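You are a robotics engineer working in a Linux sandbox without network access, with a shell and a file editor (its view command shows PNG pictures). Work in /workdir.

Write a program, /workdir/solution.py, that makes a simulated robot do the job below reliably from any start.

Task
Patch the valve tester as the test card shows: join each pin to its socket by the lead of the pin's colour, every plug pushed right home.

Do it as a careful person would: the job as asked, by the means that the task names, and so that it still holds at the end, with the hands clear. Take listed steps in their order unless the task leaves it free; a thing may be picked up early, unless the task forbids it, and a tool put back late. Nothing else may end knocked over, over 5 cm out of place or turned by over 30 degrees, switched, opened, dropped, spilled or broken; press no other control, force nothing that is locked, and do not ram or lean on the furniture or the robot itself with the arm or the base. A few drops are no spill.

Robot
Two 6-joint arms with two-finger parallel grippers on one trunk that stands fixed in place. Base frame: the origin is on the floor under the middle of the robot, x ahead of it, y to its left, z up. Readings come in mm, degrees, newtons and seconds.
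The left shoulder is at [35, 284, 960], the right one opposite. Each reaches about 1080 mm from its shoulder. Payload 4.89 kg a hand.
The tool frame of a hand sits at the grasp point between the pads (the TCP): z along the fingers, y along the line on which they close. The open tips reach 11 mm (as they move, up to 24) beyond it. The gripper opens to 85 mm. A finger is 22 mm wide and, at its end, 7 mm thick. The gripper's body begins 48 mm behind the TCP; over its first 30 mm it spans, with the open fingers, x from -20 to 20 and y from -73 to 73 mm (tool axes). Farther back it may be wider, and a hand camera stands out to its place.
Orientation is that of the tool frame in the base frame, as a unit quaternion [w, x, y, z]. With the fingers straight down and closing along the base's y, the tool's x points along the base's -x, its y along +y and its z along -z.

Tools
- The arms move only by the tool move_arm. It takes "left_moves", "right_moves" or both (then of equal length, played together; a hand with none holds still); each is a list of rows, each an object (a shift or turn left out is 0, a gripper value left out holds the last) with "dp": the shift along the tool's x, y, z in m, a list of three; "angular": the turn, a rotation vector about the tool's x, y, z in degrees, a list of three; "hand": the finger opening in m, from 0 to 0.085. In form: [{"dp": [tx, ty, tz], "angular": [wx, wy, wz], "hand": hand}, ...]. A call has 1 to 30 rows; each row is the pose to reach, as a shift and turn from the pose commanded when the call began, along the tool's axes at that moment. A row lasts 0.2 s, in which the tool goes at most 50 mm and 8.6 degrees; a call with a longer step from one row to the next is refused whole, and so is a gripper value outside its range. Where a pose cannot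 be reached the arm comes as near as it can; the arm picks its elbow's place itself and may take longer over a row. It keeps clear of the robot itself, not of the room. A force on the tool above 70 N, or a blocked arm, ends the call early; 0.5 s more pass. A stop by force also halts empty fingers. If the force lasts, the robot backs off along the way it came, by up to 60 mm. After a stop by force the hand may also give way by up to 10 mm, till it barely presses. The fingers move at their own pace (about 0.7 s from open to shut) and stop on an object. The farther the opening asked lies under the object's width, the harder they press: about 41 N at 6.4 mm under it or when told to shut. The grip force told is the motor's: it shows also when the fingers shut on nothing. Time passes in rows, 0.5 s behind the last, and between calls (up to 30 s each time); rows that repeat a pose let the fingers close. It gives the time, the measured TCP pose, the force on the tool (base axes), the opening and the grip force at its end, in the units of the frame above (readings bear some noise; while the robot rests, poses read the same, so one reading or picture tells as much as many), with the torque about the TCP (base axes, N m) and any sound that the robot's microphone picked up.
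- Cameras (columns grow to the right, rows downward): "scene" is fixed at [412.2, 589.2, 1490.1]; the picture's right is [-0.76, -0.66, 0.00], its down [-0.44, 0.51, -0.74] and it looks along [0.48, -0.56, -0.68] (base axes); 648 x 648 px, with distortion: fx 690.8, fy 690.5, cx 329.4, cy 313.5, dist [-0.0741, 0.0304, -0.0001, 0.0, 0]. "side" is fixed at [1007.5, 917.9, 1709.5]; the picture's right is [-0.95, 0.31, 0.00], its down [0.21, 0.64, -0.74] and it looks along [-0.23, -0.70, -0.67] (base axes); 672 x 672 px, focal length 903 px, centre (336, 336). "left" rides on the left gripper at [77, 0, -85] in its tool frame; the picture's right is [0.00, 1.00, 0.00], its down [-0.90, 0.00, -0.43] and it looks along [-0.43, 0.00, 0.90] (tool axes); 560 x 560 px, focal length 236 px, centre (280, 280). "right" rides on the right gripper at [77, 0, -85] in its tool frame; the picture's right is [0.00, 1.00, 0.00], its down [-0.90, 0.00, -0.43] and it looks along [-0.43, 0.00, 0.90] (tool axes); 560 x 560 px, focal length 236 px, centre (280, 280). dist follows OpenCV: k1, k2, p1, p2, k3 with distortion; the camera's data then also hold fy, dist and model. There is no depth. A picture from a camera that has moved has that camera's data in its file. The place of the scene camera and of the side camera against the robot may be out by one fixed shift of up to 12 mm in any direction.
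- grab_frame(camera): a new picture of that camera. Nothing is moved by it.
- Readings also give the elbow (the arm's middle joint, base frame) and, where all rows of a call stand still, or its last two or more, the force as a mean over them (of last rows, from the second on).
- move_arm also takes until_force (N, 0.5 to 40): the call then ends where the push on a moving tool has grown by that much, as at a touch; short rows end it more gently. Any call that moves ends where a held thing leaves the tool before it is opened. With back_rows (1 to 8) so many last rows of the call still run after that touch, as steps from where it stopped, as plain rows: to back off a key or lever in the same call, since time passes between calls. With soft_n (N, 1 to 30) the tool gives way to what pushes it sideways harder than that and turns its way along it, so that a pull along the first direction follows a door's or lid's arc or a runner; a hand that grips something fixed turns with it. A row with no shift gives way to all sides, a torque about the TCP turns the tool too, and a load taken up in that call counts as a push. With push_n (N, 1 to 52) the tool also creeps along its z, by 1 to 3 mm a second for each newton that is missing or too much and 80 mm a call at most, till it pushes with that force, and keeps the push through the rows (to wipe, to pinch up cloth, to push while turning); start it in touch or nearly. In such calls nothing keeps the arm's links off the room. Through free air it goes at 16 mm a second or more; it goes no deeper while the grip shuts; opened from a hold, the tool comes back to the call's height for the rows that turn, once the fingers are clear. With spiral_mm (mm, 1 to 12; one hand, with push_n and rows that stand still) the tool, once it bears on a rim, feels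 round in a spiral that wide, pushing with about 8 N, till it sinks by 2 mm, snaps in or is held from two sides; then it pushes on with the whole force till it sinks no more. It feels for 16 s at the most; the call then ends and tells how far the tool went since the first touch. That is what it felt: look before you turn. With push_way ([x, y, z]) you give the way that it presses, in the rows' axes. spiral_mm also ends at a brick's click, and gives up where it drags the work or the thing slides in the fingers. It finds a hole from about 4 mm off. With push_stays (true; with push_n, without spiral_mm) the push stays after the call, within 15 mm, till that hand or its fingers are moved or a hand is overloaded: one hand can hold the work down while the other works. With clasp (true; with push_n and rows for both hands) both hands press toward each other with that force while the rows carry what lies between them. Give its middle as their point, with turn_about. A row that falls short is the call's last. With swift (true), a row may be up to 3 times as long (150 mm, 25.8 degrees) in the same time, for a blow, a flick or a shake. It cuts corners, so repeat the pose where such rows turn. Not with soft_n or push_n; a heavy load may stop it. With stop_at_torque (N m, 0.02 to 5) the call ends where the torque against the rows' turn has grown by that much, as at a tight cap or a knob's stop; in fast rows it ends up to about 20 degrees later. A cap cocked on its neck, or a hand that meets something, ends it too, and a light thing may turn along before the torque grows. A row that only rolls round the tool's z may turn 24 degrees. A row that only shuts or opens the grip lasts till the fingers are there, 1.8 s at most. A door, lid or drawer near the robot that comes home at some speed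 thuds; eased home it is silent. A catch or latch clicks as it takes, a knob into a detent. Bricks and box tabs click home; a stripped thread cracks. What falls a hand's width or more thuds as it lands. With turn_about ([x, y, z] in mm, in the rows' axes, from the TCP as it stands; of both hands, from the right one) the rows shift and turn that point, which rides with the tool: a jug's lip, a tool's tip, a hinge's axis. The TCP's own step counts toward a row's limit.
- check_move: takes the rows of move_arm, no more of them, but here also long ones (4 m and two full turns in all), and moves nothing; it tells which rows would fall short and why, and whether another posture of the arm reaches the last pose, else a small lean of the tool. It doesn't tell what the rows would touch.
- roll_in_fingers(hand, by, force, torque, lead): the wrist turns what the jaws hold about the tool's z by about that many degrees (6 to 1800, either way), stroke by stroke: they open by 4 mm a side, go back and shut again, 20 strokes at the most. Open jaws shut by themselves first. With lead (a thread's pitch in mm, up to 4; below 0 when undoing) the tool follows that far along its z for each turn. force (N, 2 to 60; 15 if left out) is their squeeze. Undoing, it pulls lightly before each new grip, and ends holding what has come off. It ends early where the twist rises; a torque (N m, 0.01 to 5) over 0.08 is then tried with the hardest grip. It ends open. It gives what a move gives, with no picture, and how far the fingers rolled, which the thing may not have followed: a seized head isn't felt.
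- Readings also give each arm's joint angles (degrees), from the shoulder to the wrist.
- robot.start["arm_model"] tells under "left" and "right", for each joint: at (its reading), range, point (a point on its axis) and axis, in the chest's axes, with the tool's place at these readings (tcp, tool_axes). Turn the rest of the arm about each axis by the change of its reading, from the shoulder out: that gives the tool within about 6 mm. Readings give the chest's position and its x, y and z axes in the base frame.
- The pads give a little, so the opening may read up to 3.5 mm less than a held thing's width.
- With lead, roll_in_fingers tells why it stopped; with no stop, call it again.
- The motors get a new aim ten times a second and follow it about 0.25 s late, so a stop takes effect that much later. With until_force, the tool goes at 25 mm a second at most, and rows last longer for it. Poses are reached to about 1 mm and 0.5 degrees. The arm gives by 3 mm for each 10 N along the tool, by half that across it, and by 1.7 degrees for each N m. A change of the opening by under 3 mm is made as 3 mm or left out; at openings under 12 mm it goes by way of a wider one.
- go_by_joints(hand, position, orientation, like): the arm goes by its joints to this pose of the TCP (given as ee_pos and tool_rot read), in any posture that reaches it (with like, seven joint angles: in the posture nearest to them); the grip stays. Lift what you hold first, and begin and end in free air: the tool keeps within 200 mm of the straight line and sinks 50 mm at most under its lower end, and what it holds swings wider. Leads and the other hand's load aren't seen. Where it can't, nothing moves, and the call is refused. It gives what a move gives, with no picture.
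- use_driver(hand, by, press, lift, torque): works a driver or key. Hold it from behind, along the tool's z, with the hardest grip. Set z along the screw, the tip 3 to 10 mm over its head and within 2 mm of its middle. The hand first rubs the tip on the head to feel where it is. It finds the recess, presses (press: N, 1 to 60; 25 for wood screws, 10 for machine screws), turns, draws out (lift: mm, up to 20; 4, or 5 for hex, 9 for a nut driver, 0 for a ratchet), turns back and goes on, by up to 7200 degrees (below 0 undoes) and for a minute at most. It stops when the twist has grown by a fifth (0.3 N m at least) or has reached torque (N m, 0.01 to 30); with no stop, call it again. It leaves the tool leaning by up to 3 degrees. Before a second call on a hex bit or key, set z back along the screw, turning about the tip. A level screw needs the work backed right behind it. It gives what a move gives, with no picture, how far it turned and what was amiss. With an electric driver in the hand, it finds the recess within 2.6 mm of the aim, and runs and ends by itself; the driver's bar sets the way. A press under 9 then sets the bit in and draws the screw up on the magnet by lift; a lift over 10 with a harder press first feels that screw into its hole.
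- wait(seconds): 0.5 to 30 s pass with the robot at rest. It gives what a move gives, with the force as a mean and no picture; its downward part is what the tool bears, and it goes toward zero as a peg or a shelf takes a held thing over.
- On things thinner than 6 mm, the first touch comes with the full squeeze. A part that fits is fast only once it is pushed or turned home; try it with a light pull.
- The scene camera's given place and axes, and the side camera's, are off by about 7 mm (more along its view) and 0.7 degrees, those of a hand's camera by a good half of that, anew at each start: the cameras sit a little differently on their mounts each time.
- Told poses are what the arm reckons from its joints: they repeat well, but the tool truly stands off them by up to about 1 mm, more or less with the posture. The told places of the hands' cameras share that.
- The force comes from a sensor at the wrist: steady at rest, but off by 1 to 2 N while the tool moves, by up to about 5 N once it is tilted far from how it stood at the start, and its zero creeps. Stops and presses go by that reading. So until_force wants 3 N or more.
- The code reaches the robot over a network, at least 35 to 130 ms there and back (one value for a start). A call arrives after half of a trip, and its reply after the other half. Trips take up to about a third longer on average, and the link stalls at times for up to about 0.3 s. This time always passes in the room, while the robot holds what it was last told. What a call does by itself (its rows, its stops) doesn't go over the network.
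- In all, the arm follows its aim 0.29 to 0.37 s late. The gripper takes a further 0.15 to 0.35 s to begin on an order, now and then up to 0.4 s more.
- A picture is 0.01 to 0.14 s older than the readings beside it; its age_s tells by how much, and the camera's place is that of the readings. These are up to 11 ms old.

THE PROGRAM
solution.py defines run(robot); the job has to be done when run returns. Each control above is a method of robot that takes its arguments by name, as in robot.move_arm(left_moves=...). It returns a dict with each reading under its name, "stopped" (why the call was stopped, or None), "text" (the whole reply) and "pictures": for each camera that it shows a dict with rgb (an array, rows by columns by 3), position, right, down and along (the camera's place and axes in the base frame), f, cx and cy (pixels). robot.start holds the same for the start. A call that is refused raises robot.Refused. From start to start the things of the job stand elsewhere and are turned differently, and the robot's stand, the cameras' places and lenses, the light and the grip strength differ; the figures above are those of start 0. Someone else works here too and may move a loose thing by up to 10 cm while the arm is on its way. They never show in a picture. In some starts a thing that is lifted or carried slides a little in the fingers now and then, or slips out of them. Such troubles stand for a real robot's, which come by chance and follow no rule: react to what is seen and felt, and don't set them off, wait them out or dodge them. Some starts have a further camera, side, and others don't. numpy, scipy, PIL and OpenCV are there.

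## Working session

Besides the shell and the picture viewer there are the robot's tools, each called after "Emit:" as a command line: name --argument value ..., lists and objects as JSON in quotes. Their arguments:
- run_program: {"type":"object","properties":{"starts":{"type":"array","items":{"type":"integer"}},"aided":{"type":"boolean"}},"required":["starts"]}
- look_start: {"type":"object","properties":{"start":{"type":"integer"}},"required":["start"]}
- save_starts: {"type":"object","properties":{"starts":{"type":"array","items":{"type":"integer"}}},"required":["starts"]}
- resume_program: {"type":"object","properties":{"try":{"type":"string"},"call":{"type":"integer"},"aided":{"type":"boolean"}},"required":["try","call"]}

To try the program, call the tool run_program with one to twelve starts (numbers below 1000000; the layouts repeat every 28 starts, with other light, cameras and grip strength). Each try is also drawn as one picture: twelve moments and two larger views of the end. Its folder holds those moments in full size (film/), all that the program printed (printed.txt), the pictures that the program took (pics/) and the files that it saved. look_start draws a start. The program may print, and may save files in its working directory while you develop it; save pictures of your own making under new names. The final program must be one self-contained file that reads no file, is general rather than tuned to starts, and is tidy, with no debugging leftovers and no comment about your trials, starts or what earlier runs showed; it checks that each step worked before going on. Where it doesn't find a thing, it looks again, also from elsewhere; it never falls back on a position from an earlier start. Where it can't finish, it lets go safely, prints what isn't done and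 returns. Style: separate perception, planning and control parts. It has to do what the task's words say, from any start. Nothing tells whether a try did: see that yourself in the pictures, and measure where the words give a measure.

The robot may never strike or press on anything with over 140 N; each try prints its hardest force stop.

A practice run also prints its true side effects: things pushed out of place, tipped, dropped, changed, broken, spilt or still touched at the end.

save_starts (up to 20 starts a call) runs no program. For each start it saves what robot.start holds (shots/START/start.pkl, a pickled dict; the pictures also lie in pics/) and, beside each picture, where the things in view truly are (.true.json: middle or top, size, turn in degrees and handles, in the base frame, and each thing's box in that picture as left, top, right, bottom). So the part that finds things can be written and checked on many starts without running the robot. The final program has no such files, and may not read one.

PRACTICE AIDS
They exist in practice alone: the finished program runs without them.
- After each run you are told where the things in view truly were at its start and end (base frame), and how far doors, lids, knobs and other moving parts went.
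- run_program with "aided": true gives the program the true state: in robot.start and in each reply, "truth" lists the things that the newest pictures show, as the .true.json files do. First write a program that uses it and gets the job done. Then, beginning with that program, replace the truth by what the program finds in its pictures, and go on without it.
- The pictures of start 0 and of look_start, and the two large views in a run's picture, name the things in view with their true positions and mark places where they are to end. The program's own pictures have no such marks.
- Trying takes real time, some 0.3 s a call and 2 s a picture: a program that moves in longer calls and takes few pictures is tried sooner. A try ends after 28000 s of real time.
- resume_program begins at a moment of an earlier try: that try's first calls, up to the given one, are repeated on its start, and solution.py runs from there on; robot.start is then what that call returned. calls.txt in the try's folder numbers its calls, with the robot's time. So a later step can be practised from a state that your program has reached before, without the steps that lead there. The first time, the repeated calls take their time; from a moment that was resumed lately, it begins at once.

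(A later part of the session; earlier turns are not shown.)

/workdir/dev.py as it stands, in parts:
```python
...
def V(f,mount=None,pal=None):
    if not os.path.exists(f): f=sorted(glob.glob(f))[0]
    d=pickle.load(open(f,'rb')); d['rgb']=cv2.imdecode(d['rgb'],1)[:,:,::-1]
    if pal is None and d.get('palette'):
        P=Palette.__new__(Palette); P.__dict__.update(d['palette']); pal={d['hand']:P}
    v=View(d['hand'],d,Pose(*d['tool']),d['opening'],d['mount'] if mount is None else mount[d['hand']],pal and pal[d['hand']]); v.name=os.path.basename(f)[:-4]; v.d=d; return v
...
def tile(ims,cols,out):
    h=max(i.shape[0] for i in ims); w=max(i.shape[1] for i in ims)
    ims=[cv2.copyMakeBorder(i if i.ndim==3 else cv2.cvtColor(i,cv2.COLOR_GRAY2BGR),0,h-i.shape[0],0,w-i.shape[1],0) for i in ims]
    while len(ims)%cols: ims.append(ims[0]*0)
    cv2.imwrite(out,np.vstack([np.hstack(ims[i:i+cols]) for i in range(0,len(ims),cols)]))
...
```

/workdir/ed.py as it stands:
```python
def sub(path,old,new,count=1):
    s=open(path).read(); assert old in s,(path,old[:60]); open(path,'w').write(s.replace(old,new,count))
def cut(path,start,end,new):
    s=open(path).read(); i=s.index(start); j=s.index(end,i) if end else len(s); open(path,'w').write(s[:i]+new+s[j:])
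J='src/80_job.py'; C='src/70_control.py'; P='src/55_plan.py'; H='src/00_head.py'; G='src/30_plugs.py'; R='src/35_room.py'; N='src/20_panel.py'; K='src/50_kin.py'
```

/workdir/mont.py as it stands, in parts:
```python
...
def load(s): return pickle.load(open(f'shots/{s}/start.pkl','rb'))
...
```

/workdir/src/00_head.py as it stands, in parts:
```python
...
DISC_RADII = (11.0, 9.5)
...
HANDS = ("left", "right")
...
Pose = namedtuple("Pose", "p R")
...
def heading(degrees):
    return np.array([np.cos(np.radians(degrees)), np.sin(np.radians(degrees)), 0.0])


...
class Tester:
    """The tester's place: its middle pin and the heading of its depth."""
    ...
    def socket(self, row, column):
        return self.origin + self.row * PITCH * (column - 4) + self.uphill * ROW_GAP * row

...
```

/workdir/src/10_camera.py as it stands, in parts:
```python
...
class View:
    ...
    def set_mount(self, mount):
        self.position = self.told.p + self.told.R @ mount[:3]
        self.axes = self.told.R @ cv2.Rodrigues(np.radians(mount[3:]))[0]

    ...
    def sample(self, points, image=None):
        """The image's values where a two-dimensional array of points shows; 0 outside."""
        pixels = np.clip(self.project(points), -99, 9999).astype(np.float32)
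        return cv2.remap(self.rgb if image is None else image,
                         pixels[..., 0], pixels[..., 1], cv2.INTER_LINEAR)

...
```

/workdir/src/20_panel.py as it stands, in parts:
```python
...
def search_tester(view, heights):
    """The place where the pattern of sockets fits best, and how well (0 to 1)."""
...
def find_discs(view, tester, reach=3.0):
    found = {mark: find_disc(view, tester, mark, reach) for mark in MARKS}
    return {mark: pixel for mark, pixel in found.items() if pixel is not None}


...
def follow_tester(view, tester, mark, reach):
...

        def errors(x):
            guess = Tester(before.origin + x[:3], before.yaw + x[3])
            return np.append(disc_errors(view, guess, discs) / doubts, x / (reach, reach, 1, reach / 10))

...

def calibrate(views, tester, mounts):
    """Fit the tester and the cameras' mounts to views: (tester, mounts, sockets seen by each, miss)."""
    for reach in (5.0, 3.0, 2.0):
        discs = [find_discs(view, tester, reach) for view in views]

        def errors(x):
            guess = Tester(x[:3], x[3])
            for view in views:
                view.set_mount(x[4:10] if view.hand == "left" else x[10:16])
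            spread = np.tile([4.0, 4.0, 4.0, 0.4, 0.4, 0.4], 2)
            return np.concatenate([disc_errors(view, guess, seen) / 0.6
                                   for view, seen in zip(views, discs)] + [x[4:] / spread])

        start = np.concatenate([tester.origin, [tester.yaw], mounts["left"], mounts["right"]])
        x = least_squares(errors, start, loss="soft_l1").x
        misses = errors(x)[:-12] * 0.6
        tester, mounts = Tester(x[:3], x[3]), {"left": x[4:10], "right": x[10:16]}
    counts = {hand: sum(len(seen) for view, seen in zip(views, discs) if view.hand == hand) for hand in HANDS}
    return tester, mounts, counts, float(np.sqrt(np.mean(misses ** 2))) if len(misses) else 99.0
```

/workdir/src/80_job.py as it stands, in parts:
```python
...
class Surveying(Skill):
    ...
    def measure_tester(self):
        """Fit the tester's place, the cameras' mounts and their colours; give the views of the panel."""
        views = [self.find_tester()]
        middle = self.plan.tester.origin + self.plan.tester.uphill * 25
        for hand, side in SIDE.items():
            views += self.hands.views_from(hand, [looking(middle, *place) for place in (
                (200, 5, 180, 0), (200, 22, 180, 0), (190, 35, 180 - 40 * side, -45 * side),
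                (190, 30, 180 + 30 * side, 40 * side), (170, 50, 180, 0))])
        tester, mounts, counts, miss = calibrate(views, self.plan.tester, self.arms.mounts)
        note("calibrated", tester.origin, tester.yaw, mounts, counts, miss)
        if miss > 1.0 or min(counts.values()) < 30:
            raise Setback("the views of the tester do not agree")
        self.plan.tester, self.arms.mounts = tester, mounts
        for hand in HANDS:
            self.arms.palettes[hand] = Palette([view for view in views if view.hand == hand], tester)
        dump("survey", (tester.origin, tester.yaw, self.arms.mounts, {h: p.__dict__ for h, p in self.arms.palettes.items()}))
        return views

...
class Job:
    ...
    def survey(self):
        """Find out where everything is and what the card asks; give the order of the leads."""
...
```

```bash
cd /workdir && cp -r src old/src_019 && python - <<'E'
from ed import *
cut(N,'def calibrate(views, tester, mounts):','        def errors(x):\n            guess = Tester(x[:3], x[3])','''def lock_on(view, tester):
    """Shift a view's camera until the sockets show about where the tester has them."""
    spokes = [heading(angle)[:2] @ (tester.row, tester.uphill) for angle in range(0, 360, 60)]
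    rings = np.array([[tester.socket(*mark) + spoke * (DISC_RADII[mark[0]] + margin)
                       for mark in MARKS for spoke in spokes] for margin in (-3, 4)])
    shifts = np.array(list(product(range(-21, 22, 3), range(-21, 22, 3), range(-36, 37, 6))), float)
    view.set_mount(np.zeros(6))
    inside, around = (view.sample(ring - (shifts @ view.axes.T)[:, None]).min(axis=2) for ring in rings)
    contrast = np.clip((around - inside) / (around + inside + 40), -0.1, 0.3).sum(axis=1)
    view.set_mount(np.append(shifts[contrast.argmax()], (0, 0, 0)))


def calibrate(views, tester):
    """Fit the tester and the cameras' mounts to views: (tester, mounts, sockets seen by each, miss)."""
    mounts = {hand: np.zeros(6) for hand in HANDS}
    for view in views:
        lock_on(view, tester)
    for reach in (5.0, 3.0, 2.0):
        discs = [find_discs(view, tester, reach) for view in views]

''')
sub(N,'np.tile([4.0, 4.0, 4.0, 0.4, 0.4, 0.4], 2)','np.tile([4.0, 4.0, 7.0, 0.4, 0.4, 0.4], 2)')
sub(J,'calibrate(views, self.plan.tester, self.arms.mounts)','calibrate(views, self.plan.tester)')
E
cat > t51.py <<'E'
from dev import *
rng=np.random.default_rng(int(sys.argv[1])); scale=float(sys.argv[2])
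for run in sys.argv[3:]:
    fs=sorted(glob.glob(run+'/s0*.pkl')); fs=[f for f in fs if 'tester.pkl' in f]
    k=[i for i,f in enumerate(fs) if 'find_tester' in f]
    k=[i for i in k if i>3]
    fs=fs[:k[0]] if k else fs
    fs=[f for f in fs if int(os.path.basename(f)[1:4])<14]
    zero={h:np.zeros(6) for h in HANDS}
    add={h:rng.normal(size=3)*(3,3,8)*scale for h in HANDS}
    views=[V(f,zero) for f in fs]
    for v in views:
        v.told=Pose(v.told.p-v.told.R@add[v.hand],v.told.R); v.set_mount(np.zeros(6))
    t0=time.time()
    t,score=search_tester(views[0],781+np.arange(-10,11,10))
    t1=time.time()
    T,m,c,miss=calibrate(views,t)
    ref=pickle.load(open(run+'/survey.pkl','rb')) if os.path.exists(run+'/survey.pkl') else None
    print(run[5:],'%.2f'%score,'d',T.origin-ref[0] if ref else T.origin,{h[0]:m[h][:3] for h in m},c,'%.2f'%miss,'%.1f %.1f'%(t1-t0,time.time()-t1), 'BAD' if miss>1 or min(c.values())<30 or score<0.5 else '')
E
python t51.py 0 0 runs/019_start*; python t51.py 1 1.5 runs/019_start* runs/017_start*
```

```text
019_start103 0.92 d [-0.  0. -0.] {'l': array([ 1.4, -2.4, -3.6]), 'r': array([ 1.4, -0.9,  5.3])} {'left': 78, 'right': 72} 0.50 0.5 1.3 
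019_start105 0.98 d [ 0. -0.  0.] {'l': array([ 4.7,  0.7, -8.5]), 'r': array([ 1.4,  0.8, -1.9])} {'left': 76, 'right': 76} 0.51 0.5 1.4 
019_start108 0.97 d [-0.  0.  0.] {'l': array([ 2.1, -0.8, -2. ]), 'r': array([ 2.1,  5.3, -4.2])} {'left': 90, 'right': 73} 0.46 0.5 1.5 
019_start109 0.86 d [-0.  0. -0.] {'l': array([-4.9, -1.7,  8.6]), 'r': array([-2.7, -4.3, -3.9])} {'left': 97, 'right': 81} 0.44 0.5 1.5 
019_start110 0.96 d [-0. -0. -0.] {'l': array([-0.9, -2.4,  5. ]), 'r': array([-0.4,  2.9, -2. ])} {'left': 86, 'right': 72} 0.46 0.5 1.4 
019_start84 0.94 d [-0.1 -0.1 -0.2] {'l': array([ 2. ,  0.8, -8.1]), 'r': array([ 0.3, -0.7, 17. ])} {'left': 90, 'right': 77} 0.52 0.5 1.7 
019_start87 0.98 d [ 0. -0. -0.] {'l': array([4.8, 2.9, 2.7]), 'r': array([-0.2,  2.8,  3.5])} {'left': 73, 'right': 83} 0.51 0.5 1.3 
019_start88 0.94 d [804.2 -11.7 782.7] {'l': array([-0.6, -0.9, -7.8]), 'r': array([-1.7, -0.3,  8.8])} {'left': 88, 'right': 73} 0.46 0.5 1.5 
019_start90 0.96 d [ 0. -0. -0.] {'l': array([ 0.3, -2.2, 11. ]), 'r': array([6.9, 0.2, 6.2])} {'left': 87, 'right': 72} 0.51 0.4 1.4 
019_start93 0.97 d [-0. -0. -0.] {'l': array([-0.4, -1.7, -0.7]), 'r': array([2.2, 3.3, 4.9])} {'left': 94, 'right': 84} 0.50 0.4 1.5 
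019_start94 0.97 d [ 0.  0. -0.] {'l': array([-0.9, -0.4,  1.8]), 'r': array([ 2.4,  2. , -0. ])} {'left': 77, 'right': 84} 0.52 0.5 1.3 
019_start99 0.96 d [-0. -0.  0.] {'l': array([-1.1, -1.8,  1. ]), 'r': array([-1.4,  3.6,  0.1])} {'left': 98, 'right': 84} 0.52 0.5 1.4 
019_start103 0.92 d [-0.  0. -0.] {'l': array([3. , 1.3, 0.3]), 'r': array([-4.5,  3.1, 10.7])} {'left': 78, 'right': 72} 0.50 0.6 1.4 
019_start105 0.98 d [-0. -0.  0.] {'l': array([ 2.3,  3.3, -4.1]), 'r': array([2.7, 0.9, 4.7])} {'left': 76, 'right': 75} 0.51 0.5 1.4 
019_start108 0.97 d [0. 0. 0.] {'l': array([-1.2, -1.6, -7.8]), 'r': array([ 4.8,  5.5, -7.7])} {'left': 90, 'right': 73} 0.46 0.5 1.6 
019_start109 0.86 d [-0.  0. -0.] {'l': array([-8.4, -2.8,  8.7]), 'r': array([-3.9,  1.5,  8.1])} {'left': 97, 'right': 81} 0.44 0.5 1.5 
019_start110 0.96 d [-0.  0. -0.] {'l': array([-13. , -10.8,   3. ]), 'r': array([-2.2,  3.9,  0.6])} {'left': 88, 'right': 72} 0.46 0.5 1.6 
019_start84 0.94 d [-0.1 -0.1 -0.2] {'l': array([ 11.5,  -4.2, -12.7]), 'r': array([ 9.5,  2.2, 24.9])} {'left': 90, 'right': 77} 0.52 0.5 1.6 
019_start87 0.98 d [ 0. -0.  0.] {'l': array([ 2.5, -4.4,  4.7]), 'r': array([ 0.3, -2.6, -4.7])} {'left': 73, 'right': 83} 0.51 0.5 1.4 
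019_start88 0.94 d [804.2 -11.7 782.7] {'l': array([-0.9, -5.2, -9. ]), 'r': array([-1.3, -0.1,  2.7])} {'left': 88, 'right': 73} 0.46 0.5 1.5 
019_start90 0.96 d [-0. -0. -0.] {'l': array([ 3. ,  1.7, 14.9]), 'r': array([3.2, 3.4, 0.2])} {'left': 87, 'right': 72} 0.51 0.5 1.4 
019_start93 0.97 d [0. 0. 0.] {'l': array([ 3.6, -6.5, 10.3]), 'r': array([ 2.1, -2.2,  1.1])} {'left': 95, 'right': 84} 0.50 0.5 1.5 
019_start94 0.97 d [-0.  0. -0.] {'l': array([ -0.7,   0.8, -10. ]), 'r': array([-2.5,  2.9, -5.6])} {'left': 77, 'right': 84} 0.52 0.5 1.4 
019_start99 0.96 d [-0. -0. -0.] {'l': array([ -0.1,   1.5, -18.7]), 'r': array([-0.3,  9. , -3.5])} {'left': 98, 'right': 84} 0.52 0.4 1.4 
017_start111 0.89 d [ 0.  0. -0.] {'l': array([-4.4,  3.1,  8. ]), 'r': array([  4.1,  -3.3, -18.7])} {'left': 45, 'right': 84} 0.47 0.5 1.1 
017_start56 0.91 d [0. 0. 0.] {'l': array([-1.3, -2.3, 11.2]), 'r': array([ 2.5, -9.9, -9.4])} {'left': 93, 'right': 80} 0.57 0.4 1.3 
017_start58 0.98 d [-0. -0. -0.] {'l': array([ 2. , -0.8, -6.9]), 'r': array([-3.1,  1.2, -1.2])} {'left': 76, 'right': 76} 0.51 0.4 1.2 
017_start59 0.98 d [ 0. -0. -0.] {'l': array([1.9, 3. , 1. ]), 'r': array([  0.5,   4.3, -26.1])} {'left': 76, 'right': 84} 0.49 0.4 1.3 
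017_start61 0.97 d [ 0. -0.  0.] {'l': array([ -0.4,   5.9, -19.9]), 'r': array([-1.8,  2. , 16.2])} {'left': 76, 'right': 76} 0.48 0.4 1.3 
017_start63 0.89 d [0. 0. 0.] {'l': array([-2.8,  5.3, 10.6]), 'r': array([  4.7,  -2.6, -14.7])} {'left': 74, 'right': 84} 0.47 0.4 1.2 
017_start65 0.97 d [-0.  0.  0.] {'l': array([10.5, -1.7, -8.9]), 'r': array([-3.4,  2.4,  5.4])} {'left': 99, 'right': 81} 0.53 0.4 1.3 
017_start66 0.98 d [ 0. -0.  0.] {'l': array([  0.4,   5.8, -11.5]), 'r': array([-0.2,  0.1,  7.9])} {'left': 76, 'right': 84} 0.45 0.4 1.3 
017_start68 0.84 d [-0. -0. -0.] {'l': array([  4.6,  -5.5, -24.5]), 'r': array([ 2.7, 11.6, -8.9])} {'left': 89, 'right': 72} 0.51 0.5 1.4 
017_start75 0.92 d [0. 0. 0.] {'l': array([ -3.6,   4.9, -12.4]), 'r': array([-2.7,  0.7,  4.8])} {'left': 80, 'right': 83} 0.43 0.4 1.3 
017_start77 0.98 d [-0.  0.  0.] {'l': array([-2.1, -0.7, -0.9]), 'r': array([ -9.5,  -1.9, -11.7])} {'left': 83, 'right': 81} 0.45 0.4 1.4 
017_start83 0.90 d [-0.  -0.   0.1] {'l': array([  3.2,  -5.5, -17.6]), 'r': array([ 7.3, -4.1, -4.9])} {'left': 47, 'right': 73} 0.48 0.5 1.1 
```

```bash
cd /workdir && python t51.py 2 2.5 runs/019_start* | grep -c BAD; grep -n "thud\|SETBACK\|=====\|^order\|^leads" runs/019_start99/log.txt | cut -c1-420; echo; grep -n "thud\|SETBACK\|=====\|^order" runs/019_start103/log.txt | cut -c1-300
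```

```text
5
43:leads {red: [[0.79, [ 797.5 -301.4  745.4], 0.63], [0.75, [ 831.4 -301.9  745.4], 0.57]], yellow: [[0.73, [ 647.  -251.4  745.4], 0.67], [0.72, [ 677.3 -266.4  745.4], 0.78]], green: [[0.68, [695.5  73.  745.4], 0.41], [0.68, [661.8  73.8 745.4], 0.12]], blue: [[0.66, [ 939.3 -312.   745.5], 0.41], [0.65, [ 908.6 -299.   745.4], 0.54]], purple: [[0.63, [961.8 198.7 745.4], 0.10], [0.63, [994.4 202.5 745.4], 0.02]]
44:order [blue, purple, yellow, grey, brown, red, orange, green, white] {('green', 'brown'), ('brown', 'green')}
45:===== blue
135:===== purple
224:===== yellow
312:===== grey
406:===== brown
421:   [315] present t=724.8 real=1218 n=15  L [ 694.9  251.3 1065.6] e=0.9/0.1 F=[-0.4 -2.8 -0.6] o=11.5  [heard: thud, thud]
496:===== red
588:===== orange
678:===== green
772:===== white

42:order [blue, purple, grey, brown, red, orange, yellow, green, white] {('green', 'brown'), ('yellow', 'grey')}
43:===== blue
134:===== purple
147:SETBACK purple the fingers missed the plug
164:SETBACK purple the fingers missed the plug
183:SETBACK purple a plug left the fingers
276:===== grey
370:===== brown
460:===== red
549:===== orange
640:===== yellow
728:===== green
817:===== white
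```

```bash
cd /workdir && cat src/55_plan.py
```

```text
OPEN_WIDE, OPEN_TO_TAKE, OPEN_TO_AIM, OPEN_TO_PICK = 85.0, 45.0, 38.0, 26.0
OPEN_AT_PANEL, LOOSE, SHUT = 23.0, 16.0, 0.0

# The side from which each hand comes to a hanging plug, and those from which it looks first.
TAKING_SIDE = {"left": 158.0, "right": 245.0}
WATCHING_SIDES = {"left": (210.0, 155.0), "right": (175.0, 230.0)}

# A plug is carried HIGH over the wiring, comes down a GATE outside its row and goes in LOW.
# So it pushes the other leads aside, and never dives through one of their loops.
HIGH, LOW, GATE = 165.0, 16.0, 40.0
LEAST_MARGIN = 4.0

# The awkwardness of a way that cannot be taken, and of one by another pin.
NO_WAY, DETOUR = 99.0, 8.0

# Where a pin is tried round its socket's middle: toward the wrist and aside, in mm.
DABS = np.array([(0, 0), (1.8, 0), (-1.8, 0), (3.6, 0), (-3.6, 0), (0.9, 1.4), (-0.9, -1.4),
                 (0.9, -1.4), (-0.9, 1.4), (5.4, 0), (-5.4, 0)])


def slanted_grip(slant):
    """A plug slanted in the pads, its barrel 6 mm proud of the fingertips."""
    axis = turn(EY, slant) @ UP
    return Plug(UP * 12.0 + axis * PINCH, axis)


BEST_GRIP = slanted_grip(39.0)


def is_fit_to_plug(grip):
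    """Whether a plug is held firmly, and so that the fingers let it go right home."""
    corner = np.array([FINGER_HALF_WIDTH, 0, FINGER_TIP])
    proud = (grip.at(PIN_END) - corner) @ grip.axis
    return 1.5 < proud < 13 and 24 < grip.slant < 56 and grip.distance(UP * 12.0) < 8


def placing(grip, tip, axis, side):
    """The pose that puts a held plug at tip, along axis, with the wrist leaning toward side."""
    axes = frame(axis, side) @ frame(grip.axis, EX).T
    return Pose(tip - axes @ grip.tip, axes)


def plugging(tester, grip, mark, azimuth, height, out=0.0):
    """The pose with the pin's tip this high over a socket and so far outside its row.

    azimuth turns the hand's lean leftward from the front.
    """
    tip = tester.socket(*mark) + tester.normal * height + tester.uphill * (out if mark[0] else -out)
    return placing(grip, tip, -tester.normal, turn(tester.normal, -azimuth) @ -tester.uphill)


def backed(pose, distance):
    return shifted(pose, -pose.R[:, 2] * distance)


def looking(target, distance, lean, side, roll):
    """A pose from which the hand's camera sees target clear of the fingers."""
    axes = leaning(lean, heading(side), roll)
    return Pose(target - axes @ (unit([-0.3, 0, 0.95]) * distance + [77, 0, -85]), axes)


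def resting(hand):
    return Pose(np.array([450.0, SIDE[hand] * 365, 1130.0]), leaning(10, -EX))


def hanging_place(held):
    """Where the other plug's middle hangs when this plug is held in the air."""
    rise = -held.axis[2]
    return (held.at(PLUG_END) - across(held.axis, UP) * (45 + 50 * rise)
            - UP * (235 - 30 * rise - 30 * rise ** 2))


def patching_order(targets, waits):
    """An order of the leads that fills the upper row outward.

    targets gives each colour's column; waits holds pairs (lead, lead that should go before it).
    """
    colours = sorted(targets, key=targets.get)
    orders = []
    for ways in product((False, True), repeat=len(colours) - 1):
        low = high = ways.count(False)
        order = [colours[low]]
        for way in ways:
            low, high = low - (not way), high + way
            order.append(colours[high if way else low])
        orders.append(order)

    def cost(order):
        early = sum(order.index(later) < order.index(sooner) for later, sooner in waits)
        crossed = sum(min(PIN_ROW.index(a), targets[a]) < targets[b] < max(PIN_ROW.index(a), targets[a])
                      for i, a in enumerate(order) for b in order[i + 1:])
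        return 10 * early + crossed + 0.1 * abs(targets[order[0]] - 4)

    return min(orders, key=cost)


class Planner:
    """Chooses poses and ways that the arms can reach and that keep clear of the room."""

    def __init__(self, start):
        chest = Pose(np.array(start["chest position"], float), np.array(start["chest axes"]).T)
        self.models = {hand: ArmModel(start["arm_model"][hand], chest) for hand in HANDS}
        self.tester, self.card, self.front, self.wall = None, None, 0.0, -560.0
        self.patched = {}

    # --- clearance

    def distance(self, points):
        """How far points lie from the bench, the wall, the tester and the card."""
        gaps = [points[:, 1] - self.wall]
        if self.tester:
            local = self.tester.local(points)
            gaps += [points[:, 2] - self.tester.bench, self.tester.distance(points),
                     box_distance(local, (100, -150, 0), (160, 150, 55)),
                     box_distance(local, (110, -20, 0), (150, 20, 90))]
        if self.card:
            gaps.append(self.card.distance(points))
        return np.min(gaps, axis=0)

    def margin(self, poses, openings, hanging=None):
        """The least gap between the arms, or a hanging lead, and all else; pads aside.

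        It is below 0 for poses that the arms cannot take.
        """
        bodies, gaps = [], []
        for hand, pose in poses.items():
            model = self.models[hand]
            joints = model.solve(pose)
            if joints is None:
                return -999.0
            body = np.vstack([hand_balls(pose, openings[hand]), model.balls(joints)])
            bodies.append(body)
            gaps.append(np.min(self.distance(body[4:, :3]) - body[4:, 3]))
            if model.strain(joints):
                gaps.append(-2 * model.strain(joints))
        if len(bodies) == 2:
            gaps.append(balls_gap(*bodies) - 10)
        if hanging:
            hand, grip = hanging
            gaps.append(self.hanging_margin(grip.in_base(poses[hand])))
        return float(min(gaps))

    def hanging_margin(self, held):
        """How clear of the room a lead hangs from this plug, and how well over the bench."""
        line = hanging_place(held) + UP * np.array([[-BARREL_MIDDLE], [30], [90]])
        return min(self.distance(line).min() - 15, self.wiring_distance(line).min() + 20,
                   line[0, 0] - self.front - 10)

    def wiring_distance(self, points):
        """How far points lie from the space that the patched leads take up."""
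        if not self.patched:
            return np.full(len(points), 999.0)
        panel = (points - self.tester.origin) @ np.column_stack(
            [self.tester.row, self.tester.uphill, self.tester.normal])
        return box_distance(panel, (-165, -35, 0), (165, ROW_GAP + 25, 145))

    def wiring_margin(self, pose, opening):
        """How clear of the wiring a hand is; it may brush the leads, which give way."""
        balls = hand_balls(pose, opening)
        return float(np.min(self.wiring_distance(balls[:, :3]) - balls[:, 3])) + 25

    def is_free(self, hand, pose):
        """Whether an open hand can stand there, clear of the room and of the wiring."""
        return self.way_margin({hand: pose}, [{hand: pose}], {hand: OPEN_WIDE}) > 10

    def way_margin(self, now, stages, openings, hanging=None):
        least = 999.0
        for stage in stages:
            goals = {**now, **stage}
            steps = max(max(np.divide(gap(now[hand], goals[hand]), (30, 10))) for hand in now)
            shares = np.linspace(0, 1, int(steps) + 2)[1:]
            ways = {hand: blend(now[hand], goals[hand], shares) for hand in now}
            for i in range(len(shares)):
                poses = {hand: way[i] for hand, way in ways.items()}
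                least = min(least, self.margin(poses, openings, hanging),
                            *(self.wiring_margin(poses[hand], openings[hand]) for hand in stage))
            now = goals
        return least

    def route(self, now, goals, openings, hanging=None):
        """Stages that bring the hands from now to their goals, round what is in the way."""
        ways = [[goals]]
        if hanging:
            ways.append(self.along_front(now, goals, *hanging) + [goals])
        for back, rise in ((0, 70), (70, 30), (60, 150), (160, 60), (150, 220), (260, 160)):
            shift = UP * rise - EX * back
            first, second = ({hand: shifted(poses[hand], shift) for hand in goals}
                             for poses in (now, goals))
            ways += [[second, goals], [first, goals], [first, second, goals]]
        return self.freest(now, ways, openings, 20.0, hanging)

    def freest(self, now, ways, openings, wanted, hanging=None):
        """The first of the ways that has the wanted margin, or else the one with the most.

        No way is asked to be freer than the place where it begins or ends.
        """
        start, end = (self.way_margin(poses, [poses], openings, hanging) - 2
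                      for poses in (now, {**now, **ways[0][-1]}))
        margins = []
        for way in ways:
            margins.append(self.way_margin(now, way, openings, hanging))
            if margins[-1] >= min(wanted, start, max(end, 0)) > -500:
                return way
        if max(margins) < min(-5, max(start, -60)):
            raise Setback("there is no free way for the arms")
        return ways[int(np.argmax(margins))]

    def along_front(self, now, goals, hand, grip):
        """Stages that carry a hanging lead along the strip of bench in front of the tester."""
        start, end = (hanging_place(grip.in_base(poses[hand])) for poses in (now, goals))
        shares = np.linspace(0, 1, 5)
        stages = []
        for share, pose in zip(shares, blend(now[hand], goals[hand], shares)):
            place = start + share * (end - start)
            edge = self.tester.origin + self.tester.row * np.clip(self.tester.local(place)[1], -200, 200)
            place[0] = min(place[0], max(self.front + 45, (self.front + edge[0]) / 2 - 30))
            stages.append({hand: shifted(pose, place - hanging_place(grip.in_base(pose)))})
        return stages

    def swing(self, now, grips, goals):
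        """Stages that bring two hands with one lead between them round each other to their goals."""
        turns = {hand: blend(now[hand], goals[hand], (0.25, 0.5, 0.75)) for hand in HANDS}
        stages = []
        for left, right in zip(turns["left"], turns["right"]):
            span = (grips["left"].in_base(left).at(PLUG_END) - grips["right"].in_base(right).at(PLUG_END))
            wanted = np.sqrt(max(165 ** 2 - span[0] ** 2 - span[2] ** 2, 0))
            spread = EY * max(0.0, min(wanted, 140) - span[1]) / 2
            stages.append({"left": shifted(left, spread), "right": shifted(right, -spread)})
        ways = []
        for back, rise, ends in product((0, 60), (0, 50, 100), (False, True)):
            way = [now] + stages + [goals] if ends else stages
            ways.append([{hand: shifted(pose, UP * rise - EX * back) for hand, pose in stage.items()}
                         for stage in way] + [goals])
        return self.freest(now, ways, dict.fromkeys(HANDS, 12.0), 8.0)

    # --- picking a plug off the bench

    def search_poses(self, trace):
        """Hands and poses from which they see the bench, part by part, beginning near trace."""
        places = ((-40, 290, 110, 10), (70, 270, 110, 20), (-130, 40, 200, 0), (0, 450, 110, 15),
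                  (170, 400, 110, 35), (-110, 230, 70, 0))
        near = self.nearer_hand(trace)
        ways = [(near, Pose(np.array([*trace[:2], self.tester.bench + 160]), leaning(10, -EX)))]
        for hand in (near, OTHER[near]):
            ways += [(hand, Pose(self.tester.origin + (ahead, aside * SIDE[hand], rise), leaning(lean, -EX)))
                     for ahead, aside, rise, lean in places]
        return [(hand, pose) for hand, pose in ways if self.is_free(hand, pose)]

    def nearer_hand(self, point):
        return "left" if self.tester.local(point)[1] < 0 else "right"

    def picks(self, plug):
        """Ways to grip a lying plug's barrel: (awkwardness, pose)."""
        yaw = np.degrees(np.arctan2(plug.axis[1], plug.axis[0]))
        pads = np.array([(x, y * (OPEN_TO_PICK / 2 + FINGER_THICKNESS), FINGER_TIP)
                         for x in (-FINGER_HALF_WIDTH, FINGER_HALF_WIDTH) for y in (-1, 1)])
        for skew, lean, tilt in product((0, -12, 12, -23, 23, -33, 33), (20, 5, 32, 44, 56, -20, -35),
                                        (0, -7, 7)):
            way = heading(yaw + skew)
            axes = turn(way, tilt) @ leaning(lean, -way, yaw + skew - 180)
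            slope = np.tan(np.radians(abs(lean)))
            chord = (min(5 / slope, 2 * FINGER_HALF_WIDTH) - 5 * slope) / 2 * np.sign(lean)
            corner = np.array([-FINGER_HALF_WIDTH * np.sign(lean), 0, FINGER_TIP])
            place = plug.middle - way * chord - axes @ corner
            place[2] = plug.middle[2] - BARREL_RADIUS + 0.2 - np.min(pads @ axes[2])
            cost = (skew / 16) ** 2 + ((lean - 20) / 30) ** 2 + (tilt / 5) ** 2
            yield cost, Pose(place, axes)

    def pick(self, hands, plugs, hindrance):
        """The best (hand, plug, pose, approach) for these plugs; hindrance rates a pose."""
        rated = [(cost + hindrance(pose), plug, pose) for plug in plugs for cost, pose in self.picks(plug)]
        ways = [(cost + 4 * (hand != self.nearer_hand(plug.middle)), hand, plug, pose)
                for cost, plug, pose in rated for hand in hands]
        best, best_cost = None, NO_WAY
        for cost, hand, plug, pose in sorted(ways, key=lambda way: way[0]):
            if cost > best_cost:
                break
            pads = hand_balls(pose, OPEN_TO_PICK)[:4]
            if np.min(self.tester.distance(pads[:, :3])) < 9:
                continue
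            lifted = shifted(pose, UP * 12)
            for approach in (shifted(pose, UP * 60), backed(shifted(pose, UP * 25), 60)):
                margin = min(self.margin({hand: lifted}, {hand: OPEN_TO_PICK}),
                             self.margin({hand: approach}, {hand: OPEN_TO_AIM}),
                             self.wiring_margin(approach, OPEN_TO_AIM) + 10)
                total = cost + max(0.0, 30 - margin) / 8
                if margin > 8 and total < best_cost:
                    best, best_cost = (hand, plug, pose, approach), total
        if best is None:
            raise Setback("no plug of the lead can be reached")
        return best

    def parting(self, hand, plug, side, hindrance):
        """Where shut fingers go down beside a plug's pin or lead, and where they sweep to from there.

        They push the plug away from this side, unless the tester or the bench's edge is too near.
        """
        spots = [Plug(plug.at(length - BARREL_MIDDLE) + side * 11, plug.axis)
                 for length in (0, 8, PLUG_END + 8, PLUG_END + 22)]
        _, spot, pose, approach = self.pick([hand], spots, hindrance)

        def room(way):
            end = spot.middle + way * 45
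            return min(self.tester.distance(end), end[0] - self.front, 30)

        return approach, pose, shifted(pose, max((-side, side), key=room) * 20)

    def lifting(self, now, hand, grip, openings):
        """Stages that raise a gripped lead until it hangs clear of the bench or the wiring."""
        pose = now[hand]
        lowest = hanging_place(grip.in_base(pose)) - UP * BARREL_MIDDLE
        depth, place, _ = self.tester.local(lowest)
        over_tester = abs(place) < TESTER_HALF_WIDTH + 10 and depth > TESTER_FRONT - 10
        rise = self.tester.bench + (210 if over_tester else 45) - lowest[2]
        if rise < 25:
            return []
        ways = [[{hand: shifted(pose, -EX * back * 0.7 + UP * rise * 0.2)},
                 {hand: Pose(pose.p - EX * back + UP * rise, turn(EY, -back / 6) @ pose.R)}]
                for back in (0, 40, 80, 120, 160)]
        return max(ways, key=lambda way: min(self.way_margin(now, way, openings), 8))

    # --- passing a hanging plug from hand to hand

    def station(self):
        """Where a lead is passed on: its hanging plug's middle, over the bench beside the tester."""
        corner = self.tester.socket(0, 0) - self.tester.row * 31
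        return np.array([max(self.front + 105, corner[0] - 60), corner[1] + 150, self.tester.bench + 92])

    def upright_taking(self, hand, middle, veer=0.0):
        """The pose that takes a plug which hangs straight down."""
        return placing(BEST_GRIP, middle - UP * BARREL_MIDDLE, -UP, heading(TAKING_SIDE[hand] + veer))

    def taking(self, hand, plug, grip, holder, veer):
        """The pose that takes a hanging plug in this grip, clear of the holder's pose."""
        upright = self.upright_taking(hand, plug.middle, veer)
        openings = {hand: OPEN_TO_TAKE, OTHER[hand]: 12.0}

        def cost(pose):
            margin = min(self.margin({hand: backed(pose, back), OTHER[hand]: holder}, openings)
                         for back in (0, 50))
            return max(0.0, 15 - margin) + gap(pose, upright)[1] / 10

        pose = min((placing(grip, plug.tip, plug.axis, heading(TAKING_SIDE[hand] + veer + more))
                    for more in (0, -20, 20, -40, 40, -70, 70)), key=cost)
        if cost(pose) > 25:
            raise Setback("the hanging plug cannot be reached")
        return pose

    def watching(self, hand, middle, holder):
        """Pairs of free poses from which a hand sees a plug that hangs near middle, against the bench."""
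        openings = {hand: OPEN_TO_TAKE, OTHER[hand]: 12.0}
        for veer in (0, 20, 40):
            pair = [looking(middle, 220, 37, side, side - 180)
                    for side in np.subtract(WATCHING_SIDES[hand], veer * SIDE[hand])]
            if all(self.margin({hand: pose, OTHER[hand]: holder}, openings) > 15 for pose in pair):
                yield pair

    def holding(self, hand, grip):
        """The pose in which a hand lets its lead hang at the station.

        The cable should leave toward the other hand: it then bends away from that hand's body.
        """
        station, other = self.station(), OTHER[hand]
        take, openings = self.upright_taking(other, station), {hand: 12.0, other: OPEN_TO_TAKE}
        ways = []
        for lean, side, roll in product((12, 25, 38, 50), (-20, 20, 45, 75), (45, 75, 105, 135, 160)):
            axes = leaning(lean, heading(180 - side * SIDE[hand]), -roll * SIDE[hand])
            held = grip.in_base(Pose(np.zeros(3), axes))
            facing = unit(across(-held.axis, UP)) @ heading(TAKING_SIDE[other])
            cost = 8 * max(0.0, -held.axis[2] - 0.7) + lean / 50 + roll / 150 + 2 * (1 - facing)
            ways.append((cost, Pose(station - hanging_place(held), axes)))
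        best, best_cost = None, NO_WAY
        for cost, pose in sorted(ways, key=lambda way: way[0]):
            if cost > best_cost:
                break
            margin = self.margin({hand: shifted(pose, UP * 15), other: take}, openings)
            pairs = list(self.watching(other, station, pose))
            cost += max(0.0, 35 - margin) / 8 + (3 - len(pairs)) / 2
            if margin > 0 and pairs and cost < best_cost:
                best, best_cost = pose, cost
        if best is None:
            raise Setback("the hands cannot meet")
        return best

    def letting_hang(self, hand, grips):
        """Poses from which this hand lets its plug hang at the station, under the other hand."""
        axes = self.upright_taking(hand, self.station()).R
        middle = self.station() + unit(across(-axes[:, 2], UP)) * 10 + UP * 15
        return {hand: Pose(middle - axes @ grips[hand].middle, axes),
                OTHER[hand]: self.holding(OTHER[hand], grips[OTHER[hand]])}

    # --- plugging in

    def wiring(self):
        """Points on the plugs that stand in the panel, and on the arches of their leads."""
        plugs, arches, normal = [np.zeros((0, 3))], [np.zeros((0, 3))], self.tester.normal
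        angles = np.linspace(0, np.pi, 20)[:, None]
        for marks in self.patched.values():
            a, b = (self.tester.socket(*mark) for mark in marks)
            plugs += [foot + normal * np.array([[10], [24]]) for foot in (a, b)]
            height = 0.47 * np.sqrt(CABLE_LENGTH ** 2 - 1.2 * np.sum((a - b) ** 2))
            arches.append(a + (b - a) * (1 - np.cos(angles)) / 2
                          + normal * (40 + height * np.sin(angles)))
        return np.vstack(plugs), np.vstack(arches)

    def pair(self, first, grip, mark, azimuth, height, out):
        """Poses with one hand's plug over a socket of the upper row, and the other's waiting near."""
        second, tester = OTHER[first], self.tester
        waiting = plugging(tester, BEST_GRIP, mark, SIDE[second] * 25, 62 + 0.75 * height)
        shift = tester.row * SIDE[first] * 90 + tester.uphill * (out / 2 - 115)
        return {first: plugging(tester, grip, mark, azimuth, height, out), second: shifted(waiting, shift)}

    def entering(self, hand, grip, mark, azimuth):
        """The stages by which a held plug comes to stand over its socket."""
        if mark[0]:
            return [self.pair(hand, grip, mark, azimuth, *place)
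                    for place in ((HIGH, GATE), (LOW, GATE), (LOW, 0))]
        return [{hand: plugging(self.tester, grip, mark, azimuth, *place), OTHER[hand]: resting(OTHER[hand])}
                for place in ((70, GATE + 10), (LOW, GATE), (LOW, 0))]

    def plugging_margin(self, hand, grip, mark, azimuth):
        """The least margin of a hand that pushes a plug home and draws back."""
        home = plugging(self.tester, grip, mark, azimuth, -PIN_END)
        return min(self.margin({hand: pose}, {hand: OPEN_AT_PANEL}) for pose in (home, backed(home, 140)))

    def plugging_way(self, hand, grip, mark):
        """The side from which a hand best comes to a socket: (awkwardness, azimuth)."""
        plugs, arches = self.wiring()
        ways = [(NO_WAY, 0.0)]
        for outward in (-15, 0, 15, 35, 55, 75, 90) if mark[0] else (-15, 0, 8, 15, 25, 40, 55, 70):
            azimuth = outward * SIDE[hand]
            margin = min(self.plugging_margin(hand, grip, mark, azimuth),
                         *(self.margin(stage, dict.fromkeys(HANDS, 12.0))
                           for stage in self.entering(hand, grip, mark, azimuth)))
            balls = hand_balls(plugging(self.tester, grip, mark, azimuth, -PIN_END), OPEN_AT_PANEL)

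            def depths(points):
                return np.max(balls[:, 3] - np.linalg.norm(points[:, None] - balls[:, :3], axis=2), 1)

            cost = (np.sum(np.maximum(depths(plugs) + 9, 0)) + np.sum(np.maximum(depths(arches) + 10, 0)) / 40
                    + max(0.0, 18 - margin) / 4 + (abs(outward - 70) / 60 if mark[0] else abs(outward - 8) / 40))
            if margin > LEAST_MARGIN + 3:
                ways.append((float(cost), azimuth))
        return min(ways)

    def pin_way(self, hand, grip, pin):
        """How a hand best brings a plug toward its pin: (awkwardness, azimuth, the pin that it takes).

        If it can hardly reach there, it takes a free pin nearer by, and the other hand moves the plug on.
        """
        def way(mark, more):
            cost, azimuth = self.plugging_way(hand, grip, mark)
            return cost + more + 3 * DETOUR * (abs(azimuth) > 30), azimuth, mark

        direct = way(pin, 0)
        if not direct[0] > DETOUR > self.plugging_way(OTHER[hand], BEST_GRIP, pin)[0]:
            return direct
        free = {(0, column) for column in range(9)} - {marks[1] for marks in self.patched.values()}
        spares = [((0, pin[1] - int(SIDE[hand]) * step), DETOUR + step) for step in (1, 2, 3)]
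        return min([direct] + [way(spare, more) for spare, more in spares if spare in free])

    def sharing(self, grips, marks):
        """Which hand best takes a lead's upper socket: (hand, its way there, the other's way to the pin)."""
        ways = [(hand, self.plugging_way(hand, grips[hand], marks[0]),
                 self.pin_way(OTHER[hand], grips[OTHER[hand]], marks[1])) for hand in HANDS]
        return min(ways, key=lambda way: way[1][0] + way[2][0])

    def waiting_for(self, colour, marks):
        """Pairs (lead, this lead) for the pins that have to stay free if this lead needs a detour."""
        _, _, (_, _, (_, column)) = self.sharing(dict.fromkeys(HANDS, BEST_GRIP), marks)
        low, high = sorted((column, marks[1][1]))
        return {(other, colour) for other in PIN_ROW[low:high + 1] if other != colour}

    def sheddings(self, hand, pose):
        """Ways to draw back fingers on which a lead hangs.

        They slacken it, point at one part of the panel or another, and rise out of the wiring.
        """
        tester, turns = self.tester, []
        for row, column in ((0.5, 4), (0, 0), (0, 8), (1, 0), (1, 8)):
            toward = unit(tester.socket(row, column) + tester.normal * 30 - pose.p)
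            turning = rotation_vector(turn_between(pose.R[:, 2], toward))
            turns.append(turn(unit(turning), min(np.linalg.norm(turning) + 10, 30)) @ pose.R)
        outward = tester.uphill * (GATE if (pose.p - tester.origin) @ tester.uphill > 0 else -GATE)
        ways = [(pose.R, tester.normal * 40 + outward), (pose.R, tester.normal * 80)]
        for axes, shift in ways + [(axes, UP * 20 - axes[:, 2] * 80) for axes in turns]:
            eased = Pose(pose.p + pose.R[:, 2] * 10, axes)
            drawn = shifted(eased, shift)
            risen = shifted(drawn, UP * max(0.0, HIGH - tester.height(drawn.p)) - EX * 20)
            way = [{hand: eased}, {hand: drawn}, {hand: risen}]
            if min(self.margin(stage, {hand: OPEN_AT_PANEL}) for stage in way) > LEAST_MARGIN:
                yield way

    def lowering(self, poses, grips):
        """Poses that bring held plugs straight down, as near to what lies under them as the arms can go."""
        while True:
            lower = {hand: shifted(pose, -UP * 8) if hand in grips else pose for hand, pose in poses.items()}
            ends = [grips[hand].in_base(lower[hand]).at(length) for hand in grips for length in (0, PLUG_END)]
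            if self.distance(np.array(ends)).min() < 8 or self.margin(lower, dict.fromkeys(HANDS, 40.0)) < 0:
                return {hand: poses[hand] for hand in grips}
            poses = lower
```

```bash
cd /workdir && sed -n '406,432p;678,700p' runs/019_start99/log.txt | cut -c1-230; ls runs/019_start99 | grep -i "brown\|green" | head -60 | tr '\n' ' '; cat show.py
```

```text
===== brown
pick brown Plug(mid [656.9 167.2 745.4] ax [-0.19 -0.98  0.  ]) [[-19.6   3.9   0. ], 78.88] 0.00
   [304] rest t=694.7 real=1156 n=11  R [ 449.8 -366.1 1129.4] e=1.3/0.5 F=[-0.2 -1.  -0.3] o=22.9  
   [305] aim_at_plug t=698.3 real=1159 n=14  L [657.5 171.  825.7] e=0.3/0.4 F=[ 0.  -2.7 -0.2] o=38.4  
   [306] snap s088_left_aim_at_plug_brown
pick brown Plug(mid [656.7 168.4 745.4] ax [-0.21 -0.98 -0.  ]) [[-19.6   4.1   0. ], 78.12] 0.00
   [307] hover t=700.4 real=1162 n=3  L [657.6 172.4 782.5] e=0.6/0.5 F=[-0.2 -2.2  0. ] o=26.5  
   [308] lower t=702.4 real=1164 n=6 {'until_force': 4} L [658.2 172.4 770.2] e=0.8/0.2 F=[-0.2 -2.3 -0.4] o=26.5  
   [309] close_on t=703.7 real=1166 n=1  L [658.2 172.4 770.3] e=0.1/0.0 F=[-0.2 -2.5 -0.1] o=16.4  
   [310] lower t=705.0 real=1169 n=3 {'until_force': 4} L [657.3 172.1 766.5] e=0.6/0.2 F=[ 0.4 -2.4  1.5] o=16.4  
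   [311] close_on t=706.4 real=1171 n=1  L [657.9 171.9 766.4] e=0.6/0.2 F=[ 2.4 -3.2  2. ] o=11.5  
grip left Plug(mid [-3.7  0.  20.9] ax [0.94 0.   0.34])
   [312] leave t=708.1 real=1176 n=2 {'until_force': 14.0} L [656.7 172.1 790.4] e=1.0/0.2 F=[-0.1 -2.3 -1.6] o=11.5  
   [313] leave t=710.3 real=1182 n=2 {'until_force': 14.0} L [656.9 172.1 825.8] e=0.6/0.4 F=[ 0.  -2.8 -1.2] o=11.5  
   [314] present t=721.0 real=1209 n=10 {'until_force': 7.0} L [ 656.6  171.9 1073. ] e=0.4/0.2 F=[ 0.2 -2.  -1.7] o=11.5  
   [315] present t=724.8 real=1218 n=15  L [ 694.9  251.3 1065.6] e=0.9/0.1 F=[-0.4 -2.8 -0.6] o=11.5  [heard: thud, thud]
   [316] present t=728.5 real=1227 n=15  L [ 734.5  329.3 1057.4] e=0.3/0.4 F=[ 0.  -2.6 -0.1] o=11.5  
   [317] watch_hanging t=733.0 real=1234 n=18  R [643.7 249.8 934.9] e=3.1/0.5 F=[-0.9 -1.4 -1.1] o=44.7  
   [319] snap s089_right_watch_hanging_brown
   [320] watch_hanging t=740.4 real=1243 n=10  R [667.  194.1 937.6] e=0.2/0.2 F=[-0.1  0.  -0.6] o=44.7  
   [321] snap s090_right_watch_hanging_brown
hanging Plug(mid [713.9 244.6 835.7] ax [ 0.02  0.07 -1.  ]) 0.72 expected [709.7 245.  831.7] held Plug(mid [ 736.5  322.3 1037.3] ax [ 0.3   0.85 -0.43])
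   [322] take_hanging t=742.7 real=1247 n=4  R [696.7 205.5 888.1] e=0.3/0.4 F=[-0.3 -0.8 -0.3] o=44.7  
   [323] snap s091_right_take_hanging_brown
refit Plug(mid [712.9 244.5 836.2] ax [ 0.02  0.07 -1.  ]) 0.70
   [324] take_hanging t=745.1 real=1251 n=6  R [708.6 236.9 851.7] e=0.9/0.3 F=[-0.2 -0.4 -0.5] o=44.7  
   [325] settle t=746.0 real=1252 n=1  R [709.9 236.6 851.8] e=0.5/0.4 F=[-0.2 -0.6 -0.9] o=44.7  
===== green
pick green Plug(mid [661.8  73.8 745.4] ax [-0.01 -1.   -0.  ]) [[-20.    0.2   0. ], 89.44] 0.00
   [504] rest t=1154.9 real=2000 n=14  R [ 450.9 -366.2 1128.9] e=1.9/0.4 F=[ 0.6 -0.7 -0.5] o=22.9  
   [505] aim_at_plug t=1158.6 real=2003 n=15  L [662.3  97.7 847.5] e=0.5/0.2 F=[-0.8 -2.3 -0.1] o=37.6  
   [506] snap s139_left_aim_at_plug_green
pick green Plug(mid [689.2 201.3 745.4] ax [-0.77 -0.64  0.  ]) [[-12.8  15.4   0. ], 39.69] 0.00
   [507] aim_at_plug t=1161.8 real=2006 n=10  L [691.7 204.4 825.1] e=1.2/0.3 F=[-0.3 -2.5 -0.6] o=37.6  
   [508] snap s140_left_aim_at_plug_green
pick green Plug(mid [690.1 201.9 745.4] ax [-0.77 -0.64 -0.  ]) [[-12.8  15.3   0. ], 39.91] 0.02
   [509] hover t=1163.5 real=2008 n=3  L [692.7 203.6 782.4] e=0.9/0.3 F=[-0.4 -1.6 -0.5] o=25.6  
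   [510] settle t=1164.5 real=2009 n=1  L [693.2 205.2 781.4] e=1.0/0.3 F=[ 0.2 -1.7 -0.5] o=25.6  
   [511] settle t=1165.4 real=2010 n=1  L [693.7 203.8 782.2] e=0.9/0.3 F=[-0.5 -1.4 -0.4] o=25.6  
   [512] lower t=1167.1 real=2011 n=5 {'until_force': 4} L [693.1 204.4 770.8] e=0.3/0.2 F=[-0.6 -1.3 -0.3] o=25.6  
   [513] close_on t=1168.3 real=2012 n=1  L [693.1 204.4 770.8] e=0.0/0.0 F=[-0.6 -1.4 -0.3] o=15.5  
   [514] lower t=1169.6 real=2013 n=3 {'until_force': 4} L [693.  204.3 766.4] e=0.4/0.3 F=[-0.4 -1.7  1.2] o=15.5  
   [515] close_on t=1171.0 real=2014 n=1  L [693.1 204.3 766.5] e=0.1/0.2 F=[-0.9 -1.7  2.9] o=11.5  
grip left Plug(mid [-3.6  0.  21.1] ax [ 0.94 -0.    0.34])
   [516] leave t=1172.7 real=2017 n=2 {'until_force': 14.0} L [692.8 204.6 790.6] e=0.5/0.3 F=[-0.1 -1.5 -1.2] o=11.5  
   [517] leave t=1174.8 real=2020 n=2 {'until_force': 14.0} L [692.2 204.4 825.2] e=1.1/0.2 F=[-0.5 -1.5 -1.1] o=11.5  
   [518] present t=1185.6 real=2039 n=10 {'until_force': 7.0} L [ 692.   206.1 1073.6] e=1.8/0.1 F=[-0.8 -1.7 -1.5] o=11.5  
   [519] present t=1191.6 real=2049 n=26  L [ 733.8  329.5 1056.9] e=0.8/0.1 F=[-0.9 -2.1  0.2] o=11.5  
   [520] watch_hanging t=1196.0 real=2054 n=18  R [639.8 251.8 936. ] e=2.8/0.4 F=[-0.7 -0.7 -1. ] o=44.7  
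   [522] snap s141_right_watch_hanging_green
s088_left_aim_at_plug_brown.pkl s089_right_watch_hanging_brown.pkl s090_right_watch_hanging_brown.pkl s091_right_take_hanging_brown.pkl s092_right_take_hanging_brown.pkl s093_left_watch_hanging_brown.pkl s094_left_watch_hanging_brown.pkl s095_left_take_hanging_brown.pkl s096_left_take_hanging_brown.pkl s097_right_check_tester_brown.pkl s098_left_feel_panel_brown.pkl s099_left_feel_panel_brown.pkl s100_left_plug_in_brown.pkl s101_right_check_tester_brown.pkl s102_right_feel_panel_brown.pkl s103_right_feel_panel_brown.pkl s104_right_plug_in_brown.pkl s139_left_aim_at_plug_green.pkl s140_left_aim_at_plug_green.pkl s141_right_watch_hanging_green.pkl s142_right_watch_hanging_green.pkl s143_right_take_hanging_green.pkl s144_right_take_hanging_green.pkl s145_left_watch_hanging_green.pkl s146_left_watch_hanging_green.pkl s147_left_take_hanging_green.pkl s148_left_take_hanging_green.pkl s149_left_check_tester_green.pkl s150_right_feel_panel_green.pkl s151_right_feel_panel_green.pkl s152_right_plug_in_green.pkl s153_left_check_tester_green.pkl s154_left_feel_panel_green.pkl s155_left_feel_panel_green.pkl s156_left_plug_in_green.pkl from dev import *
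out,cols,size=sys.argv[1],int(sys.argv[2]),int(sys.argv[3]); ims=[]
for f in [f for f in sys.argv[4:] if '_touch' not in f]:
    im=bgr(V(f).rgb) if f.endswith('pkl') else cv2.imread(f)
    im=cv2.resize(im,(size,size),interpolation=cv2.INTER_CUBIC if size>im.shape[0] else cv2.INTER_AREA)
    cv2.putText(im,f.split('start')[-1][:-4],(4,14),0,0.45,(255,255,255),1); ims.append(im)
tile(ims,cols,out)
```

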